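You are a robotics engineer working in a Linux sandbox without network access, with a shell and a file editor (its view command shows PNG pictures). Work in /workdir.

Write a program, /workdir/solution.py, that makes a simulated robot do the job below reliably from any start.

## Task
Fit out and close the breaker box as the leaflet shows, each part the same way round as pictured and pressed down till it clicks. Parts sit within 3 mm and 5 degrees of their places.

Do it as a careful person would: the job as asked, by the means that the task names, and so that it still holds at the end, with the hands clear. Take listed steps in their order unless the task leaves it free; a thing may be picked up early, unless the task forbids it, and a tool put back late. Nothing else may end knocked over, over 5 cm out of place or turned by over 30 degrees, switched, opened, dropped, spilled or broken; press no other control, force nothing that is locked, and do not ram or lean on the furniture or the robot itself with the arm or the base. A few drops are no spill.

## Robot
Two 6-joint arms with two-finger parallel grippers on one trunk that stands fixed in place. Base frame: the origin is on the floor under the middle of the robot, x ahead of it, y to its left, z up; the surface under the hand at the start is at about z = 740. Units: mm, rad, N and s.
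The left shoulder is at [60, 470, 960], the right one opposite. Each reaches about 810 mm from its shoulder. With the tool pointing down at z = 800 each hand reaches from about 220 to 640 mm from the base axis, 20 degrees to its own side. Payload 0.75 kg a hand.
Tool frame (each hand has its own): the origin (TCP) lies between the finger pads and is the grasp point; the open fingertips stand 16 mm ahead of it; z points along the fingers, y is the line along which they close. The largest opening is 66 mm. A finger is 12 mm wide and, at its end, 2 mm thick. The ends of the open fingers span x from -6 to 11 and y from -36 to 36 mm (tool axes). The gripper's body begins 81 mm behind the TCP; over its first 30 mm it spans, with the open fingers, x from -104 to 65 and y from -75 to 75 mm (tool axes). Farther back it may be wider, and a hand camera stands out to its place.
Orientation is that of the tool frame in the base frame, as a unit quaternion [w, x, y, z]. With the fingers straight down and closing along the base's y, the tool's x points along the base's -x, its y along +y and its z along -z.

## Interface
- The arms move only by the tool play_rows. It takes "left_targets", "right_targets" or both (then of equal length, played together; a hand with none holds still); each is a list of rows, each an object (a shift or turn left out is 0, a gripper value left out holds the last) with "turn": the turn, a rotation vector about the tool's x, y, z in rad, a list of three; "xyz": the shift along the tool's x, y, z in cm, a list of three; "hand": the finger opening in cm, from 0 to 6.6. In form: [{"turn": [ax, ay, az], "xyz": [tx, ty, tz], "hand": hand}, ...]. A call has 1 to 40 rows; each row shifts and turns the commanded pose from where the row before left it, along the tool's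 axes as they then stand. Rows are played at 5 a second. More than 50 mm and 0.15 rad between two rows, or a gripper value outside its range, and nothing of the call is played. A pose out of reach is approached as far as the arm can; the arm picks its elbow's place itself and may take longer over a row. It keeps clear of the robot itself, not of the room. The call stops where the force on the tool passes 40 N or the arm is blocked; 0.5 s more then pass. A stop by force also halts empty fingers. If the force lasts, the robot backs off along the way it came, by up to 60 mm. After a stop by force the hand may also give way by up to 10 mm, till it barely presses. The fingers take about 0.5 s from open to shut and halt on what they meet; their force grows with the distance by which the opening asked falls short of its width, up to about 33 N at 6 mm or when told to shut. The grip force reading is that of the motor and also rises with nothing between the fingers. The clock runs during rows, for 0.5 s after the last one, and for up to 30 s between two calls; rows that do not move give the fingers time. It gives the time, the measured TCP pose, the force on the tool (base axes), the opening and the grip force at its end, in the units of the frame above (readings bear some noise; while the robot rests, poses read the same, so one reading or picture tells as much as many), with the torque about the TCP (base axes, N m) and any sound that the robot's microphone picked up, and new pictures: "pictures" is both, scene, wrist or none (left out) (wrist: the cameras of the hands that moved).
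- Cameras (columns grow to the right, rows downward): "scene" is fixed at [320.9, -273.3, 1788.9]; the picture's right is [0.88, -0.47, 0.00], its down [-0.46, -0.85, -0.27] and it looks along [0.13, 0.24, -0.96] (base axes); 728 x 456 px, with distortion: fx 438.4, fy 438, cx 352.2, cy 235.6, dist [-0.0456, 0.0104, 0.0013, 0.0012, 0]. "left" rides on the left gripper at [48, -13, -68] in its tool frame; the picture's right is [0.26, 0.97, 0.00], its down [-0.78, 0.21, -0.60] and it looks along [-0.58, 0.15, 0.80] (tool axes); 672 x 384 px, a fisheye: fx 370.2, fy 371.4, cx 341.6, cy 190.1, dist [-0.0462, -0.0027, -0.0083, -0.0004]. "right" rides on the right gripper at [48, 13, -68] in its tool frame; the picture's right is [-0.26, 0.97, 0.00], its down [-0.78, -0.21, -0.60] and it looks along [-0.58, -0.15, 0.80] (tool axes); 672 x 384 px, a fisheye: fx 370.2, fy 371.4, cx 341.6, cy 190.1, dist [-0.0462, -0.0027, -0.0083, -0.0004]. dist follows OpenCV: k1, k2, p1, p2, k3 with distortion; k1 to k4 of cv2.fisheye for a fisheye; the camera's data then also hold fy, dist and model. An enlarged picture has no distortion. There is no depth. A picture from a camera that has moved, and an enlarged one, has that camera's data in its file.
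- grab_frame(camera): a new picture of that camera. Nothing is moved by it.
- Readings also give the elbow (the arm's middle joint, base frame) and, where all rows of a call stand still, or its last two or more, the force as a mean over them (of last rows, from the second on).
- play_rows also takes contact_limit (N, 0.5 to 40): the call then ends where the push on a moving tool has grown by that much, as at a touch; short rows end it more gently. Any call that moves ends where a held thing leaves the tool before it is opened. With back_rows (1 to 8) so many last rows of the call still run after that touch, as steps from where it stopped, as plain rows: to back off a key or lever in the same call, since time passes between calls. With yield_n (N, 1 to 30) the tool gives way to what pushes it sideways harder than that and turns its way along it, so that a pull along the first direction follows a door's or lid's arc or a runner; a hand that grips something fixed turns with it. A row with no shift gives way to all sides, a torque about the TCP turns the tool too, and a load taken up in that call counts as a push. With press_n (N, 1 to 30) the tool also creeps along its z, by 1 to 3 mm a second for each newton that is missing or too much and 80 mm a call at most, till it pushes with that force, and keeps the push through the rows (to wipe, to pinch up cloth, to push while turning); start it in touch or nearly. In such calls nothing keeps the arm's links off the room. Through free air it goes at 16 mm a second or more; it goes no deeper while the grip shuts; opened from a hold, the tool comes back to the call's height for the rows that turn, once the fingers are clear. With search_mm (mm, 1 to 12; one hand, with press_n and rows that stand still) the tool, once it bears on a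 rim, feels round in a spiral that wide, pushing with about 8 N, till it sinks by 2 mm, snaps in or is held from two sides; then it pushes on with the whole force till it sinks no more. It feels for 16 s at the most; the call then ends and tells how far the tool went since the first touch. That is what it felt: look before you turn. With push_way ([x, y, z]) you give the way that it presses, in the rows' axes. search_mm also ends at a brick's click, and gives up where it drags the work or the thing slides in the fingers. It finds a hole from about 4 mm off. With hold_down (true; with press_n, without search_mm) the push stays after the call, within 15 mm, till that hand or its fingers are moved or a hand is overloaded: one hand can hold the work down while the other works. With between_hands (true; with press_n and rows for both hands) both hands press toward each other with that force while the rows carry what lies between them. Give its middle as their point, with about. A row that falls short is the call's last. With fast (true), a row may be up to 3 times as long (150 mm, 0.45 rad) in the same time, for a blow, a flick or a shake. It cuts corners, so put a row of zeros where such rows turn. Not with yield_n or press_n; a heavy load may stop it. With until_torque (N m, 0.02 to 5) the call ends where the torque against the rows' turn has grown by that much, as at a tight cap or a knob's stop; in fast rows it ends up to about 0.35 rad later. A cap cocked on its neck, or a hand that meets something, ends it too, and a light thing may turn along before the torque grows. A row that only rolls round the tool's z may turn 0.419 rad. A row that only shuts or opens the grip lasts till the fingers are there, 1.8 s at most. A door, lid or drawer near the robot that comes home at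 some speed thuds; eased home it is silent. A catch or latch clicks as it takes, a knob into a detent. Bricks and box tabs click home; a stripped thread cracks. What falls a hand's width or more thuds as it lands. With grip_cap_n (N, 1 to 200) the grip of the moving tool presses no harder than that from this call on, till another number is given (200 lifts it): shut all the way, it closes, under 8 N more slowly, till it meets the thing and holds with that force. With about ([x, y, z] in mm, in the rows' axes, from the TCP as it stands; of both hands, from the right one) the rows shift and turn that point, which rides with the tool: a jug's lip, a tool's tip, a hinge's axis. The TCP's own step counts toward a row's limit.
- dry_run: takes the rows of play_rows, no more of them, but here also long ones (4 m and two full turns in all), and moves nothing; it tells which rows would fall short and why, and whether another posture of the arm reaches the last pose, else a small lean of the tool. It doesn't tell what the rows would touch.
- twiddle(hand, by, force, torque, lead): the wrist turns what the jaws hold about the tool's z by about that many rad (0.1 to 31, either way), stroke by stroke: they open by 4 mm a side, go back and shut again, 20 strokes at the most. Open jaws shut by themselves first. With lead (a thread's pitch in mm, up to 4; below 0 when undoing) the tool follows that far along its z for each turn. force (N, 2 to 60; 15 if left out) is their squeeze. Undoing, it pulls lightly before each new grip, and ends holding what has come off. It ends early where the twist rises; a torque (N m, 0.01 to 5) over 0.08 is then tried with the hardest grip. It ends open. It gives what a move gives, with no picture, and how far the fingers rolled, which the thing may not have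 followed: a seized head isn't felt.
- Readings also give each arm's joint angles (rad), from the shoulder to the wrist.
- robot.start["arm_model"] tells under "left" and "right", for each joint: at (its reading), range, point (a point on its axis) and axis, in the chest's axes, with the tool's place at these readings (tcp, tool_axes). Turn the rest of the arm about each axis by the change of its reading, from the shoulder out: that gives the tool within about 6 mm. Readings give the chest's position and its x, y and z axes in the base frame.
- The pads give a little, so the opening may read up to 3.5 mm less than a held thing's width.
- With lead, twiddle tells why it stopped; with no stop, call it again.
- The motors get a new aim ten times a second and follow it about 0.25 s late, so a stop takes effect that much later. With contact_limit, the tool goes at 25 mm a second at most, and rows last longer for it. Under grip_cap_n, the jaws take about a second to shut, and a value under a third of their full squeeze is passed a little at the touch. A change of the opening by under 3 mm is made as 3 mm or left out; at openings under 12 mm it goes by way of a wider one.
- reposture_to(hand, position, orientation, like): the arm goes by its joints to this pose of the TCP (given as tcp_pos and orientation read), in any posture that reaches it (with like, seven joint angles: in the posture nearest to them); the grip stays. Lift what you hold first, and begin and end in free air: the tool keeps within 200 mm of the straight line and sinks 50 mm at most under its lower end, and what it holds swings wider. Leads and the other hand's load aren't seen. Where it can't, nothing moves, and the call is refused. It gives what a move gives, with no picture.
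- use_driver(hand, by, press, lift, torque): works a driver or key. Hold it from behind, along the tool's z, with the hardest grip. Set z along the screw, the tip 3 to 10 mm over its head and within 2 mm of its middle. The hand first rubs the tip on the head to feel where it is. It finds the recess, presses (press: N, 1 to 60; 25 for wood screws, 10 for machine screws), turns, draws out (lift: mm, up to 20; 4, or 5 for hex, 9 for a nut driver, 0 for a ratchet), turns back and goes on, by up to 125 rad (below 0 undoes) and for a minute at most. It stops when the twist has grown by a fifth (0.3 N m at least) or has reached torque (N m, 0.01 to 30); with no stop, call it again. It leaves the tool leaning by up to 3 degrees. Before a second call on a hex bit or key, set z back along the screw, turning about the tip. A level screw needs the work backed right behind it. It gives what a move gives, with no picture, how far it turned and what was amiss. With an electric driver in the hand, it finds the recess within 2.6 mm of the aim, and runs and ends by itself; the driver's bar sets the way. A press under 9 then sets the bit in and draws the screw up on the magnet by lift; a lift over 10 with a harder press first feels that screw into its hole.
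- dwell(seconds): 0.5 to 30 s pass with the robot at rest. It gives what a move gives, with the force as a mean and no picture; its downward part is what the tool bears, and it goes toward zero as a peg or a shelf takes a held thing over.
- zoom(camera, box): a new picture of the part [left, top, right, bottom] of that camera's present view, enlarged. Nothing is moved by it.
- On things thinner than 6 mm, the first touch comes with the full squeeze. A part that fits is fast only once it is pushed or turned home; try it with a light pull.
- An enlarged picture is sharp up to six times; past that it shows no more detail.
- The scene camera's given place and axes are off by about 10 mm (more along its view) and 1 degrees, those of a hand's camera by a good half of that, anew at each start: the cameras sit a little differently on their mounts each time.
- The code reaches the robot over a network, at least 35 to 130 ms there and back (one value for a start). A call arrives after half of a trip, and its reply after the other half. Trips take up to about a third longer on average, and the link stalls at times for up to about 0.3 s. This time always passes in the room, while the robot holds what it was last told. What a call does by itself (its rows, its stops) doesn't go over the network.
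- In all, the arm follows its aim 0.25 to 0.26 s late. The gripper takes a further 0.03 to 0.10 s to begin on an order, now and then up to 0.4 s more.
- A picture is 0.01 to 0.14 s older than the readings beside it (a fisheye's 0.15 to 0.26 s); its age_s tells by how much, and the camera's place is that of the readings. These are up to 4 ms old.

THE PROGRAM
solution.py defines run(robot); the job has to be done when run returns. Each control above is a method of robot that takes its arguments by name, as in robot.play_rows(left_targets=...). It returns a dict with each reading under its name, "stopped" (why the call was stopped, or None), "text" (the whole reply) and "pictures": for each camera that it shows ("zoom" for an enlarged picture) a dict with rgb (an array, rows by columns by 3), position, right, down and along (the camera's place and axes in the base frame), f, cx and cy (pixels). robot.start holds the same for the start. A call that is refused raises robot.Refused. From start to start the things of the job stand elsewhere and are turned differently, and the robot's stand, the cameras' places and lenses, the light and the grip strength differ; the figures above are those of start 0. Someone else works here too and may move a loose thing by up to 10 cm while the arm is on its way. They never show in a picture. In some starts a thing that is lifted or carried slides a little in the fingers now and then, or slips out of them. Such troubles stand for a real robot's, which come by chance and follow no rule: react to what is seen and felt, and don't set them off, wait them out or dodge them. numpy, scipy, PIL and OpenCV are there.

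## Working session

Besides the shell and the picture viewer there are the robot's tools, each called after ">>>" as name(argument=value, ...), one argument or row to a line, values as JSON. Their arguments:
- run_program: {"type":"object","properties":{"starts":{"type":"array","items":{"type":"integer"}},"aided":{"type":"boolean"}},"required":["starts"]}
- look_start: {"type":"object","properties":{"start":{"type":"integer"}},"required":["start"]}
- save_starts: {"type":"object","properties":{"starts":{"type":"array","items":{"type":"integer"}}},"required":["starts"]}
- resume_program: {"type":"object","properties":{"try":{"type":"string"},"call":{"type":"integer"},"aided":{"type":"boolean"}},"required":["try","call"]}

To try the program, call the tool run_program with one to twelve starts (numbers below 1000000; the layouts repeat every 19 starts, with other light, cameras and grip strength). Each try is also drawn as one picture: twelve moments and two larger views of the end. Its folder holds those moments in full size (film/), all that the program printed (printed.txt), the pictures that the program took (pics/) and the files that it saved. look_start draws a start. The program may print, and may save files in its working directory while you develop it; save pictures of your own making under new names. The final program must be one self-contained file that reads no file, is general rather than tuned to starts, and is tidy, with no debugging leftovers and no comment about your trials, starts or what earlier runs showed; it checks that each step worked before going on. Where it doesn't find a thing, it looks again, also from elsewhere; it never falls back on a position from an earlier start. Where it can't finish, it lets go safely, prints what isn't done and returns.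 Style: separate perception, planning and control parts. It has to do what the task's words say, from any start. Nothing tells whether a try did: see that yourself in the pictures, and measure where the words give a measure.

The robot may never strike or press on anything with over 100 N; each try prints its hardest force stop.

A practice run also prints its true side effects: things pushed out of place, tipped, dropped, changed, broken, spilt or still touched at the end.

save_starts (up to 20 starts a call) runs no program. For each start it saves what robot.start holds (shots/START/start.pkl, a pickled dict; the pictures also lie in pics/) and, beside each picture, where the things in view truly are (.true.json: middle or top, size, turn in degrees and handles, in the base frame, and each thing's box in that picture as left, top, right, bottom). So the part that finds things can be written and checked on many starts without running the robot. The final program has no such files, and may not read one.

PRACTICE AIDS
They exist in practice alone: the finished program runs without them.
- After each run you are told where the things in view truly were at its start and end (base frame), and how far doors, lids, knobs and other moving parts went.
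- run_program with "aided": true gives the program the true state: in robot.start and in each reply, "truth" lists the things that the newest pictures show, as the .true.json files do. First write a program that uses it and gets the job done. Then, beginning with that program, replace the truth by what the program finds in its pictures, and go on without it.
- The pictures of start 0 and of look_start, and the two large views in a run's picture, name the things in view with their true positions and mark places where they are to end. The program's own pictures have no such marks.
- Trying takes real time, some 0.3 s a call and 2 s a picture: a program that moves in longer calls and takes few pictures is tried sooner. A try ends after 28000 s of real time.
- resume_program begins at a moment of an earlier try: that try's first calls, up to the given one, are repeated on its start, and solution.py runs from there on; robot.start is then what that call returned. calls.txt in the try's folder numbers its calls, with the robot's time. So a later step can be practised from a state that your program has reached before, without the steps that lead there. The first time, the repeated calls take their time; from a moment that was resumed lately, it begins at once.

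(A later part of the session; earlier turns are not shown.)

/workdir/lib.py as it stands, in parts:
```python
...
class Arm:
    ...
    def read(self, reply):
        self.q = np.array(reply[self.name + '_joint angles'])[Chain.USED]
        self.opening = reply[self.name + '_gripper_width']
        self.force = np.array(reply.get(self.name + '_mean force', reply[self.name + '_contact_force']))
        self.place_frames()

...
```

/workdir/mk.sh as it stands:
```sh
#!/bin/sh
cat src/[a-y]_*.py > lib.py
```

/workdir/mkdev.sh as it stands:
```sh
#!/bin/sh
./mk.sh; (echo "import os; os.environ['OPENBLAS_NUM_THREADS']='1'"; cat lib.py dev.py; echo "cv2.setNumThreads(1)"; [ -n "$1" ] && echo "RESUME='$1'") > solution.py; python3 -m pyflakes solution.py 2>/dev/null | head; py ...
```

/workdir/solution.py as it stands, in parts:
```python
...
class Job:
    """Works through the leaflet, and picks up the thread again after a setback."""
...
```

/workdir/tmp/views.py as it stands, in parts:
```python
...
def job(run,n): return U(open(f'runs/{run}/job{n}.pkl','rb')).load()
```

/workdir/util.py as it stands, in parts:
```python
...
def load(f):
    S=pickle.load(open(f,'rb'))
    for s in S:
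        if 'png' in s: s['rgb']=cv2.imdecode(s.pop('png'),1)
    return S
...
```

>>> run_program(
  starts=[152,153,154,155,156,157,158,159,160,161],
  aided=false,
)

```text
start 152: the program ran to its end; ended at 1587 s after 1112 calls; force stops 0; side effects: none; picture: runs/031_start152/film.png
truly, at the start (base frame, mm): neutral bar middle [430.0, -235.0, 763.0], turned -90.0 degrees; earth bar middle [430.0, -330.0, 763.0], turned -90.0 degrees; cable entry middle [353.0, -189.0, 755.0], turned -87.0 degrees; cable entry middle [368.0, -280.0, 757.0], turned -90.0 degrees; red-lever main switch middle [662.0, 293.0, 764.0], turned 0.0 degrees; blue-lever safety switch middle [642.0, 190.0, 766.0], turned 5.0 degrees; orange-lever breaker middle [425.0, 250.0, 783.0], turned -90.0 degrees; black-lever breaker middle [425.0, 350.0, 783.0], turned -90.0 degrees; black-lever breaker middle [425.0, 200.0, 783.0], turned -90.0 degrees; green-lever breaker middle [425.0, 300.0, 783.0], turned -90.0 degrees; green-lever breaker middle [425.0, 150.0, 783.0], turned -90.0 degrees; comb busbar middle [389.0, -89.0, 755.0], turned 6.0 degrees; front cover middle [560.0, -310.0, 778.0], turned -90.0 degrees; blanking plate middle [434.0, -187.0, 754.0], turned 91.0 degrees; blanking plate middle [368.0, -405.0, 754.0], turned -90.0 degrees; breaker box board middle [490.0, -30.0, 748.0], turned -90.0 degrees
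truly, at the end (base frame, mm): neutral bar middle [604.0, 19.0, 766.0], turned -91.0 degrees; earth bar middle [604.0, -77.0, 766.0], turned 90.0 degrees; cable entry middle [470.0, -89.0, 763.0], turned 90.0 degrees; cable entry middle [470.0, 31.0, 763.0], turned -90.0 degrees; red-lever main switch middle [546.0, 52.0, 790.0], turned -91.0 degrees; blue-lever safety switch middle [546.0, 16.0, 790.0], turned -91.0 degrees; orange-lever breaker middle [546.0, -11.0, 790.0], turned -91.0 degrees; black-lever breaker middle [546.0, -47.0, 790.0], turned -91.0 degrees; black-lever breaker middle [546.0, -29.0, 790.0], turned -91.0 degrees; green-lever breaker middle [546.0, -83.0, 790.0], turned -91.0 degrees; green-lever breaker middle [546.0, -65.0, 790.0], turned -91.0 degrees; comb busbar middle [511.0, -38.0, 799.0], turned -90.0 degrees; front cover middle [546.0, -29.0, 802.0], turned -90.0 degrees; blanking plate middle [546.0, -119.0, 820.0], turned 90.0 degrees; blanking plate middle [546.0, -101.0, 820.0], turned 90.0 degrees; brown carton left bottom flap middle [383.0, -925.0, 748.0], turned to 0.0 degrees (shut 90.0, open 0.0)
truly, parts that move: brown carton left bottom flap turns from 90 (shut) to 0 (open) degrees: 0 at the start, 0 to 0 on the way, 0 at the end
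The breaker box is fitted out and closed.

start 153: the program ran to its end; ended at 1723 s after 1094 calls; force stops 1, the hardest at 40 N; side effects: none; picture: runs/031_start153/film.png
truly, at the start (base frame, mm): neutral bar middle [480.0, -185.0, 763.0], turned -90.0 degrees; earth bar middle [480.0, -280.0, 763.0], turned -90.0 degrees; cable entry middle [418.0, -165.0, 757.0], turned -90.0 degrees; cable entry middle [375.0, -41.0, 753.0], turned -163.0 degrees; red-lever main switch middle [615.0, 365.0, 783.0], turned -90.0 degrees; blue-lever safety switch middle [667.0, 286.0, 766.0], turned 29.0 degrees; orange-lever breaker middle [475.0, 300.0, 783.0], turned -90.0 degrees; black-lever breaker middle [475.0, 400.0, 783.0], turned -90.0 degrees; black-lever breaker middle [475.0, 250.0, 783.0], turned -90.0 degrees; green-lever breaker middle [475.0, 350.0, 783.0], turned -90.0 degrees; green-lever breaker middle [475.0, 200.0, 783.0], turned -90.0 degrees; comb busbar middle [428.0, 20.0, 763.0], turned -90.0 degrees; front cover middle [610.0, -260.0, 778.0], turned -90.0 degrees; blanking plate middle [367.0, -291.0, 746.0], turned 173.0 degrees; blanking plate middle [401.0, -365.0, 754.0], turned 41.0 degrees; breaker box board middle [540.0, 20.0, 748.0], turned -90.0 degrees
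truly, at the end (base frame, mm): neutral bar middle [654.0, 68.0, 766.0], turned -90.0 degrees; earth bar middle [654.0, -28.0, 766.0], turned -90.0 degrees; cable entry middle [520.0, 80.0, 763.0], turned -90.0 degrees; cable entry middle [520.0, -40.0, 763.0], turned -90.0 degrees; red-lever main switch middle [596.0, 101.0, 790.0], turned -90.0 degrees; blue-lever safety switch middle [596.0, 65.0, 789.0], turned -90.0 degrees; orange-lever breaker middle [596.0, 38.0, 789.0], turned -90.0 degrees; black-lever breaker middle [596.0, 20.0, 790.0], turned -91.0 degrees; black-lever breaker middle [596.0, 2.0, 790.0], turned -90.0 degrees; green-lever breaker middle [596.0, -34.0, 790.0], turned -90.0 degrees; green-lever breaker middle [596.0, -16.0, 790.0], turned -90.0 degrees; comb busbar middle [561.0, 11.0, 799.0], turned -90.0 degrees; front cover middle [596.0, 20.0, 802.0], turned -90.0 degrees; blanking plate middle [596.0, -70.0, 820.0], turned -90.0 degrees; blanking plate middle [596.0, -52.0, 820.0], turned -90.0 degrees; brown carton left bottom flap middle [433.0, -875.0, 748.0], turned to 0.0 degrees (shut 90.0, open 0.0)
truly, parts that move: brown carton left bottom flap turns from 90 (shut) to 0 (open) degrees: 0 at the start, 0 to 0 on the way, 0 at the end
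The breaker box is fitted out and closed.

start 154: the program ran to its end; ended at 1316 s after 897 calls; force stops 0; side effects: none; picture: runs/031_start154/film.png
truly, at the start (base frame, mm): neutral bar middle [331.0, -188.0, 754.0], turned -26.0 degrees; earth bar middle [380.0, -330.0, 763.0], turned -90.0 degrees; cable entry middle [343.0, -301.0, 755.0], turned 138.0 degrees; cable entry middle [286.0, -302.0, 755.0], turned 13.0 degrees; red-lever main switch middle [515.0, 315.0, 783.0], turned -90.0 degrees; blue-lever safety switch middle [612.0, 195.0, 764.0], turned 0.0 degrees; orange-lever breaker middle [375.0, 250.0, 783.0], turned -90.0 degrees; black-lever breaker middle [375.0, 350.0, 783.0], turned -90.0 degrees; black-lever breaker middle [375.0, 200.0, 783.0], turned -90.0 degrees; green-lever breaker middle [375.0, 300.0, 783.0], turned -90.0 degrees; green-lever breaker middle [375.0, 150.0, 783.0], turned -90.0 degrees; comb busbar middle [328.0, -30.0, 763.0], turned -90.0 degrees; front cover middle [510.0, -310.0, 778.0], turned -90.0 degrees; blanking plate middle [318.0, -355.0, 754.0], turned -90.0 degrees; blanking plate middle [349.0, -422.0, 754.0], turned -172.0 degrees; breaker box board middle [440.0, -30.0, 748.0], turned -90.0 degrees
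truly, at the end (base frame, mm): neutral bar middle [554.0, 18.0, 766.0], turned 90.0 degrees; earth bar middle [554.0, -78.0, 766.0], turned 90.0 degrees; cable entry middle [419.0, -91.0, 763.0], turned -90.0 degrees; cable entry middle [419.0, 29.0, 763.0], turned 90.0 degrees; red-lever main switch middle [496.0, 50.0, 790.0], turned -90.0 degrees; blue-lever safety switch middle [496.0, 14.0, 790.0], turned -90.0 degrees; orange-lever breaker middle [496.0, -13.0, 790.0], turned -90.0 degrees; black-lever breaker middle [496.0, -49.0, 790.0], turned -90.0 degrees; black-lever breaker middle [496.0, -31.0, 790.0], turned -90.0 degrees; green-lever breaker middle [496.0, -85.0, 790.0], turned -90.0 degrees; green-lever breaker middle [496.0, -67.0, 790.0], turned -90.0 degrees; comb busbar middle [460.0, -40.0, 799.0], turned -90.0 degrees; front cover middle [496.0, -31.0, 802.0], turned -90.0 degrees; blanking plate middle [496.0, -121.0, 820.0], turned 90.0 degrees; blanking plate middle [496.0, -103.0, 820.0], turned 90.0 degrees; blue work t-shirt middle [473.0, 563.0, 787.0], its own corners (two of the hem, then the upper outer ends) [[464.0, 657.0, 747.0], [492.0, 553.0, 746.0], [343.0, 643.0, 756.0], [532.0, 632.0, 745.0]], the middle of its top edge [440.0, 452.0, 748.0], 12% lying open
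truly, parts that move: brown carton left bottom flap turns from 90 (shut) to 0 (open) degrees: 0 at the start, 0 to 0 on the way, 0 at the end
Setback: the left arm was stopped: stopped in row 6 (left hand): the held thing left the tool; the commanded pose is now the measured one
The breaker box is fitted out and closed.

start 155: the program ran to its end; ended at 1532 s after 1067 calls; force stops 0; side effects: none; picture: runs/031_start155/film.png
truly, at the start (base frame, mm): neutral bar middle [321.0, -77.0, 750.0], turned -88.0 degrees; earth bar middle [430.0, -330.0, 763.0], turned -90.0 degrees; cable entry middle [368.0, -215.0, 757.0], turned -90.0 degrees; cable entry middle [424.0, -183.0, 755.0], turned 176.0 degrees; red-lever main switch middle [660.0, 320.0, 764.0], turned 0.0 degrees; blue-lever safety switch middle [667.0, 135.0, 763.0], turned 0.0 degrees; orange-lever breaker middle [425.0, 250.0, 783.0], turned -90.0 degrees; black-lever breaker middle [425.0, 350.0, 783.0], turned -90.0 degrees; black-lever breaker middle [425.0, 200.0, 783.0], turned -90.0 degrees; green-lever breaker middle [425.0, 300.0, 783.0], turned -90.0 degrees; green-lever breaker middle [425.0, 150.0, 783.0], turned -90.0 degrees; comb busbar middle [378.0, -30.0, 763.0], turned -90.0 degrees; front cover middle [560.0, -310.0, 778.0], turned -90.0 degrees; blanking plate middle [368.0, -355.0, 754.0], turned -90.0 degrees; blanking plate middle [428.0, -417.0, 754.0], turned -123.0 degrees; breaker box board middle [490.0, -30.0, 748.0], turned -90.0 degrees
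truly, at the end (base frame, mm): neutral bar middle [603.0, 19.0, 766.0], turned 90.0 degrees; earth bar middle [603.0, -77.0, 766.0], turned 90.0 degrees; cable entry middle [468.0, 30.0, 763.0], turned -89.0 degrees; cable entry middle [469.0, -90.0, 763.0], turned 91.0 degrees; red-lever main switch middle [545.0, 51.0, 790.0], turned -89.0 degrees; blue-lever safety switch middle [545.0, 15.0, 789.0], turned -89.0 degrees; orange-lever breaker middle [545.0, -12.0, 789.0], turned -89.0 degrees; black-lever breaker middle [545.0, -30.0, 789.0], turned -90.0 degrees; black-lever breaker middle [545.0, -48.0, 789.0], turned -91.0 degrees; green-lever breaker middle [546.0, -84.0, 790.0], turned -91.0 degrees; green-lever breaker middle [545.0, -66.0, 790.0], turned -90.0 degrees; comb busbar middle [510.0, -39.0, 799.0], turned -90.0 degrees; front cover middle [545.0, -30.0, 802.0], turned -90.0 degrees; blanking plate middle [546.0, -120.0, 820.0], turned 90.0 degrees; blanking plate middle [546.0, -102.0, 820.0], turned 91.0 degrees; brown carton left bottom flap middle [383.0, -925.0, 748.0], turned to 0.0 degrees (shut 90.0, open 0.0)
truly, parts that move: brown carton left bottom flap turns from 90 (shut) to 0 (open) degrees: 0 at the start, 0 to 0 on the way, 0 at the end
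The breaker box is fitted out and closed.

start 156: the program ran to its end; ended at 1272 s after 837 calls; force stops 0; side effects: none; picture: runs/031_start156/film.png
truly, at the start (base frame, mm): neutral bar middle [380.0, -135.0, 763.0], turned -90.0 degrees; earth bar middle [380.0, -230.0, 763.0], turned -90.0 degrees; cable entry middle [318.0, -115.0, 757.0], turned -90.0 degrees; cable entry middle [318.0, -180.0, 757.0], turned -90.0 degrees; red-lever main switch middle [589.0, 411.0, 766.0], turned -14.0 degrees; blue-lever safety switch middle [580.0, 299.0, 766.0], turned 47.0 degrees; orange-lever breaker middle [375.0, 350.0, 783.0], turned -90.0 degrees; black-lever breaker middle [375.0, 450.0, 783.0], turned -90.0 degrees; black-lever breaker middle [375.0, 300.0, 783.0], turned -90.0 degrees; green-lever breaker middle [375.0, 400.0, 783.0], turned -90.0 degrees; green-lever breaker middle [375.0, 250.0, 783.0], turned -90.0 degrees; comb busbar middle [328.0, 70.0, 763.0], turned -90.0 degrees; front cover middle [567.0, -268.0, 776.0], turned -95.0 degrees; blanking plate middle [318.0, -255.0, 754.0], turned -90.0 degrees; blanking plate middle [289.0, -330.0, 754.0], turned -15.0 degrees; breaker box board middle [440.0, 70.0, 748.0], turned -90.0 degrees
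truly, at the end (base frame, mm): neutral bar middle [553.0, 119.0, 766.0], turned -90.0 degrees; earth bar middle [553.0, 23.0, 766.0], turned 90.0 degrees; cable entry middle [418.0, 131.0, 763.0], turned -90.0 degrees; cable entry middle [419.0, 11.0, 763.0], turned 91.0 degrees; red-lever main switch middle [495.0, 152.0, 790.0], turned -90.0 degrees; blue-lever safety switch middle [495.0, 116.0, 790.0], turned -90.0 degrees; orange-lever breaker middle [495.0, 89.0, 790.0], turned -90.0 degrees; black-lever breaker middle [495.0, 53.0, 790.0], turned -90.0 degrees; black-lever breaker middle [495.0, 71.0, 790.0], turned -90.0 degrees; green-lever breaker middle [495.0, 17.0, 790.0], turned -90.0 degrees; green-lever breaker middle [495.0, 35.0, 790.0], turned -90.0 degrees; comb busbar middle [460.0, 62.0, 799.0], turned -90.0 degrees; front cover middle [495.0, 71.0, 802.0], turned -90.0 degrees; blanking plate middle [495.0, -19.0, 820.0], turned 90.0 degrees; blanking plate middle [495.0, -1.0, 820.0], turned -90.0 degrees; brown carton left bottom flap middle [333.0, -825.0, 748.0], turned to 0.0 degrees (shut 90.0, open 0.0)
truly, parts that move: brown carton left bottom flap turns from 90 (shut) to 0 (open) degrees: 0 at the start, 0 to 0 on the way, 0 at the end
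Setback: the safety switch is not where it was
The breaker box is fitted out and closed.

start 157: the program ran to its end; ended at 1672 s after 1020 calls; force stops 2, the hardest at 40 N; side effects: none; picture: runs/031_start157/film.png
truly, at the start (base frame, mm): neutral bar middle [480.0, -185.0, 763.0], turned -90.0 degrees; earth bar middle [491.0, -258.0, 754.0], turned -167.0 degrees; cable entry middle [418.0, -165.0, 757.0], turned -90.0 degrees; cable entry middle [368.0, -146.0, 752.0], turned 56.0 degrees; red-lever main switch middle [615.0, 365.0, 783.0], turned -90.0 degrees; blue-lever safety switch middle [712.0, 250.0, 764.0], turned 5.0 degrees; orange-lever breaker middle [475.0, 300.0, 783.0], turned -90.0 degrees; black-lever breaker middle [475.0, 400.0, 783.0], turned -90.0 degrees; black-lever breaker middle [475.0, 250.0, 783.0], turned -90.0 degrees; green-lever breaker middle [475.0, 350.0, 783.0], turned -90.0 degrees; green-lever breaker middle [475.0, 200.0, 783.0], turned -90.0 degrees; comb busbar middle [428.0, 20.0, 763.0], turned -90.0 degrees; front cover middle [610.0, -260.0, 778.0], turned -90.0 degrees; blanking plate middle [418.0, -305.0, 754.0], turned -90.0 degrees; blanking plate middle [369.0, -374.0, 751.0], turned 58.0 degrees; breaker box board middle [540.0, 20.0, 748.0], turned -90.0 degrees
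truly, at the end (base frame, mm): neutral bar middle [654.0, 67.0, 766.0], turned -90.0 degrees; earth bar middle [654.0, -29.0, 766.0], turned 91.0 degrees; cable entry middle [520.0, 79.0, 763.0], turned -90.0 degrees; cable entry middle [520.0, -41.0, 763.0], turned -90.0 degrees; red-lever main switch middle [596.0, 100.0, 790.0], turned -89.0 degrees; blue-lever safety switch middle [596.0, 64.0, 790.0], turned -90.0 degrees; orange-lever breaker middle [596.0, 37.0, 790.0], turned -90.0 degrees; black-lever breaker middle [596.0, 1.0, 790.0], turned -91.0 degrees; black-lever breaker middle [596.0, 19.0, 789.0], turned -90.0 degrees; green-lever breaker middle [596.0, -36.0, 789.0], turned -90.0 degrees; green-lever breaker middle [597.0, -18.0, 790.0], turned -90.0 degrees; comb busbar middle [561.0, 10.0, 799.0], turned -90.0 degrees; front cover middle [596.0, 19.0, 802.0], turned -90.0 degrees; blanking plate middle [596.0, -71.0, 820.0], turned 90.0 degrees; blanking plate middle [596.0, -53.0, 820.0], turned -90.0 degrees; brown carton left bottom flap middle [433.0, -875.0, 748.0], turned to 0.0 degrees (shut 90.0, open 0.0)
truly, parts that move: brown carton left bottom flap turns from 90 (shut) to 0 (open) degrees: 0 at the start, 0 to 0 on the way, 0 at the end
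The breaker box is fitted out and closed.

start 158: the program ran to its end; ended at 1123 s after 823 calls; force stops 0; side effects: none; picture: runs/031_start158/film.png
truly, at the start (base frame, mm): neutral bar middle [380.0, -135.0, 763.0], turned -90.0 degrees; earth bar middle [380.0, -230.0, 763.0], turned -90.0 degrees; cable entry middle [318.0, -115.0, 757.0], turned -90.0 degrees; cable entry middle [318.0, -180.0, 757.0], turned -90.0 degrees; red-lever main switch middle [515.0, 415.0, 783.0], turned -90.0 degrees; blue-lever safety switch middle [578.0, 324.0, 766.0], turned -8.0 degrees; orange-lever breaker middle [375.0, 350.0, 783.0], turned -90.0 degrees; black-lever breaker middle [375.0, 450.0, 783.0], turned -90.0 degrees; black-lever breaker middle [375.0, 300.0, 783.0], turned -90.0 degrees; green-lever breaker middle [375.0, 400.0, 783.0], turned -90.0 degrees; green-lever breaker middle [375.0, 250.0, 783.0], turned -90.0 degrees; comb busbar middle [328.0, 70.0, 763.0], turned -90.0 degrees; front cover middle [510.0, -210.0, 778.0], turned -90.0 degrees; blanking plate middle [318.0, -255.0, 754.0], turned -90.0 degrees; blanking plate middle [306.0, -337.0, 754.0], turned -123.0 degrees; breaker box board middle [440.0, 70.0, 748.0], turned -90.0 degrees
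truly, at the end (base frame, mm): neutral bar middle [553.0, 118.0, 766.0], turned -90.0 degrees; earth bar middle [554.0, 22.0, 766.0], turned 91.0 degrees; cable entry middle [418.0, 129.0, 763.0], turned -90.0 degrees; cable entry middle [419.0, 9.0, 763.0], turned 91.0 degrees; red-lever main switch middle [495.0, 151.0, 790.0], turned -90.0 degrees; blue-lever safety switch middle [495.0, 115.0, 790.0], turned -90.0 degrees; orange-lever breaker middle [495.0, 88.0, 790.0], turned -90.0 degrees; black-lever breaker middle [495.0, 52.0, 790.0], turned -90.0 degrees; black-lever breaker middle [495.0, 70.0, 790.0], turned -90.0 degrees; green-lever breaker middle [496.0, 16.0, 790.0], turned -89.0 degrees; green-lever breaker middle [496.0, 34.0, 790.0], turned -89.0 degrees; comb busbar middle [460.0, 61.0, 799.0], turned -90.0 degrees; front cover middle [495.0, 70.0, 802.0], turned -90.0 degrees; blanking plate middle [496.0, -20.0, 820.0], turned 90.0 degrees; blanking plate middle [496.0, -2.0, 820.0], turned 90.0 degrees; brown carton left bottom flap middle [333.0, -825.0, 748.0], turned to 0.0 degrees (shut 90.0, open 0.0)
truly, parts that move: brown carton left bottom flap turns from 90 (shut) to 0 (open) degrees: 0 at the start, 0 to 0 on the way, 0 at the end
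Setback: the cable entry is not where it was
Setback: the left arm was stopped: stopped in row 1 (left hand): the held thing left the tool; the commanded pose is now the measured one
The breaker box is fitted out and closed.

start 159: the program ran to its end; ended at 858 s after 980 calls; force stops 0; side effects: none; picture: runs/031_start159/film.png
truly, at the start (base frame, mm): neutral bar middle [380.0, -285.0, 763.0], turned -90.0 degrees; earth bar middle [380.0, -380.0, 763.0], turned -90.0 degrees; cable entry middle [318.0, -265.0, 757.0], turned -90.0 degrees; cable entry middle [318.0, -330.0, 757.0], turned -90.0 degrees; red-lever main switch middle [542.0, 244.0, 786.0], turned -32.0 degrees; blue-lever safety switch middle [583.0, 130.0, 766.0], turned 35.0 degrees; orange-lever breaker middle [375.0, 200.0, 783.0], turned -90.0 degrees; black-lever breaker middle [375.0, 300.0, 783.0], turned -90.0 degrees; black-lever breaker middle [375.0, 150.0, 783.0], turned -90.0 degrees; green-lever breaker middle [375.0, 250.0, 783.0], turned -90.0 degrees; green-lever breaker middle [375.0, 100.0, 783.0], turned -90.0 degrees; comb busbar middle [329.0, -80.0, 763.0], turned -90.0 degrees; front cover middle [510.0, -360.0, 778.0], turned -90.0 degrees; blanking plate middle [318.0, -405.0, 754.0], turned -90.0 degrees; blanking plate middle [342.0, -496.0, 752.0], turned -61.0 degrees; breaker box board middle [440.0, -80.0, 748.0], turned -90.0 degrees
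truly, at the end (base frame, mm): neutral bar middle [380.0, -285.0, 763.0], turned -90.0 degrees; earth bar middle [380.0, -380.0, 763.0], turned -90.0 degrees; cable entry middle [318.0, -265.0, 757.0], turned -90.0 degrees; cable entry middle [318.0, -330.0, 757.0], turned -90.0 degrees; red-lever main switch middle [542.0, 244.0, 786.0], turned -32.0 degrees; blue-lever safety switch middle [583.0, 130.0, 766.0], turned 35.0 degrees; orange-lever breaker middle [375.0, 200.0, 783.0], turned -90.0 degrees; black-lever breaker middle [375.0, 300.0, 783.0], turned -90.0 degrees; black-lever breaker middle [374.0, 150.0, 783.0], turned -90.0 degrees; green-lever breaker middle [375.0, 250.0, 783.0], turned -90.0 degrees; green-lever breaker middle [375.0, 100.0, 783.0], turned -90.0 degrees; comb busbar middle [328.0, -80.0, 763.0], turned -90.0 degrees; front cover middle [510.0, -360.0, 778.0], turned -90.0 degrees; blanking plate middle [318.0, -405.0, 754.0], turned -90.0 degrees; blanking plate middle [342.0, -496.0, 752.0], turned -61.0 degrees; blue work t-shirt middle [473.0, 513.0, 788.0], its own corners (two of the hem, then the upper outer ends) [[464.0, 607.0, 747.0], [492.0, 503.0, 746.0], [343.0, 593.0, 756.0], [532.0, 582.0, 745.0]], the middle of its top edge [440.0, 402.0, 748.0], 12% lying open
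Setback: the cable entry is not where it was
Setback: the cable entry is not where it was
Setback: the cable entry is not where it was
Setback: the cable entry had to be pushed free
Setback: the cable entry had to be pushed free
Setback: the cable entry had to be pushed free
Setback: the cable entry had to be pushed free
Setback: the cable entry had to be pushed free
Setback: the cable entry had to be pushed free
Setback: the cable entry had to be pushed free
Giving up: too many setbacks.
Not done: fitting the cable entry, fitting the cable entry, fitting the neutral bar, fitting the earth bar, fitting the main switch, fitting the safety switch, fitting the orange breaker, fitting the black breaker, fitting the black breaker, fitting the green breaker, fitting the green breaker, fitting the busbar, fitting the cover, fitting the blanking plate, fitting the blanking plate

start 160: the program ran to its end; ended at 1768 s after 1128 calls; force stops 0; side effects: none; picture: runs/031_start160/film.png
truly, at the start (base frame, mm): neutral bar middle [480.0, -135.0, 763.0], turned -90.0 degrees; earth bar middle [480.0, -230.0, 763.0], turned -90.0 degrees; cable entry middle [393.0, -86.0, 755.0], turned 0.0 degrees; cable entry middle [364.0, -27.0, 750.0], turned -66.0 degrees; red-lever main switch middle [686.0, 355.0, 766.0], turned -38.0 degrees; blue-lever safety switch middle [709.0, 270.0, 764.0], turned 0.0 degrees; orange-lever breaker middle [475.0, 350.0, 783.0], turned -90.0 degrees; black-lever breaker middle [475.0, 450.0, 783.0], turned -90.0 degrees; black-lever breaker middle [475.0, 300.0, 783.0], turned -90.0 degrees; green-lever breaker middle [475.0, 400.0, 783.0], turned -90.0 degrees; green-lever breaker middle [475.0, 250.0,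 783.0], turned -90.0 degrees; comb busbar middle [428.0, 70.0, 763.0], turned -90.0 degrees; front cover middle [610.0, -210.0, 778.0], turned -90.0 degrees; blanking plate middle [418.0, -255.0, 754.0], turned -90.0 degrees; blanking plate middle [400.0, -361.0, 749.0], turned 91.0 degrees; breaker box board middle [540.0, 70.0, 748.0], turned -90.0 degrees
truly, at the end (base frame, mm): neutral bar middle [653.0, 118.0, 766.0], turned 91.0 degrees; earth bar middle [653.0, 22.0, 766.0], turned -90.0 degrees; cable entry middle [519.0, 130.0, 763.0], turned 90.0 degrees; cable entry middle [518.0, 10.0, 763.0], turned 89.0 degrees; red-lever main switch middle [595.0, 151.0, 790.0], turned -90.0 degrees; blue-lever safety switch middle [595.0, 115.0, 790.0], turned -90.0 degrees; orange-lever breaker middle [595.0, 88.0, 790.0], turned -90.0 degrees; black-lever breaker middle [595.0, 70.0, 790.0], turned -90.0 degrees; black-lever breaker middle [595.0, 52.0, 790.0], turned -90.0 degrees; green-lever breaker middle [595.0, 16.0, 790.0], turned -90.0 degrees; green-lever breaker middle [595.0, 34.0, 789.0], turned -89.0 degrees; comb busbar middle [560.0, 61.0, 799.0], turned -90.0 degrees; front cover middle [595.0, 70.0, 802.0], turned -90.0 degrees; blanking plate middle [595.0, -2.0, 820.0], turned 90.0 degrees; blanking plate middle [595.0, -20.0, 820.0], turned -91.0 degrees; brown carton left bottom flap middle [433.0, -825.0, 748.0], turned to 0.0 degrees (shut 90.0, open 0.0)
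truly, parts that move: brown carton left bottom flap turns from 90 (shut) to 0 (open) degrees: 0 at the start, 0 to 0 on the way, 0 at the end
Setback: the busbar is not where it was
The breaker box is fitted out and closed.

start 161: the program ran to its end; ended at 1959 s after 1302 calls; force stops 1, the hardest at 40 N; side effects: none; picture: runs/031_start161/film.png
truly, at the start (base frame, mm): neutral bar middle [466.0, -137.0, 754.0], turned -16.0 degrees; earth bar middle [480.0, -280.0, 763.0], turned -90.0 degrees; cable entry middle [367.0, -78.0, 747.0], turned 84.0 degrees; cable entry middle [410.0, -253.0, 755.0], turned 151.0 degrees; red-lever main switch middle [689.0, 369.0, 766.0], turned -9.0 degrees; blue-lever safety switch middle [683.0, 236.0, 766.0], turned -12.0 degrees; orange-lever breaker middle [475.0, 300.0, 783.0], turned -90.0 degrees; black-lever breaker middle [475.0, 400.0, 783.0], turned -90.0 degrees; black-lever breaker middle [475.0, 250.0, 783.0], turned -90.0 degrees; green-lever breaker middle [475.0, 350.0, 783.0], turned -90.0 degrees; green-lever breaker middle [475.0, 200.0, 783.0], turned -90.0 degrees; comb busbar middle [428.0, 20.0, 763.0], turned -90.0 degrees; front cover middle [668.0, -272.0, 778.0], turned -95.0 degrees; blanking plate middle [418.0, -305.0, 754.0], turned -90.0 degrees; blanking plate middle [407.0, -401.0, 751.0], turned -147.0 degrees; breaker box board middle [540.0, 20.0, 748.0], turned -90.0 degrees
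truly, at the end (base frame, mm): neutral bar middle [654.0, 67.0, 766.0], turned -90.0 degrees; earth bar middle [654.0, -29.0, 766.0], turned -90.0 degrees; cable entry middle [520.0, -41.0, 763.0], turned -89.0 degrees; cable entry middle [520.0, 79.0, 763.0], turned 90.0 degrees; red-lever main switch middle [596.0, 100.0, 790.0], turned -90.0 degrees; blue-lever safety switch middle [596.0, 64.0, 790.0], turned -89.0 degrees; orange-lever breaker middle [596.0, 37.0, 789.0], turned -90.0 degrees; black-lever breaker middle [596.0, 1.0, 790.0], turned -90.0 degrees; black-lever breaker middle [596.0, 19.0, 790.0], turned -89.0 degrees; green-lever breaker middle [596.0, -35.0, 790.0], turned -90.0 degrees; green-lever breaker middle [596.0, -17.0, 790.0], turned -90.0 degrees; comb busbar middle [561.0, 10.0, 799.0], turned -90.0 degrees; front cover middle [596.0, 19.0, 802.0], turned -90.0 degrees; blanking plate middle [596.0, -71.0, 820.0], turned 90.0 degrees; blanking plate middle [596.0, -53.0, 820.0], turned 90.0 degrees; brown carton left bottom flap middle [433.0, -875.0, 748.0], turned to 0.0 degrees (shut 90.0, open 0.0)
truly, parts that move: brown carton left bottom flap turns from 90 (shut) to 0 (open) degrees: 0 at the start, 0 to 0 on the way, 0 at the end
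The breaker box is fitted out and closed.
```

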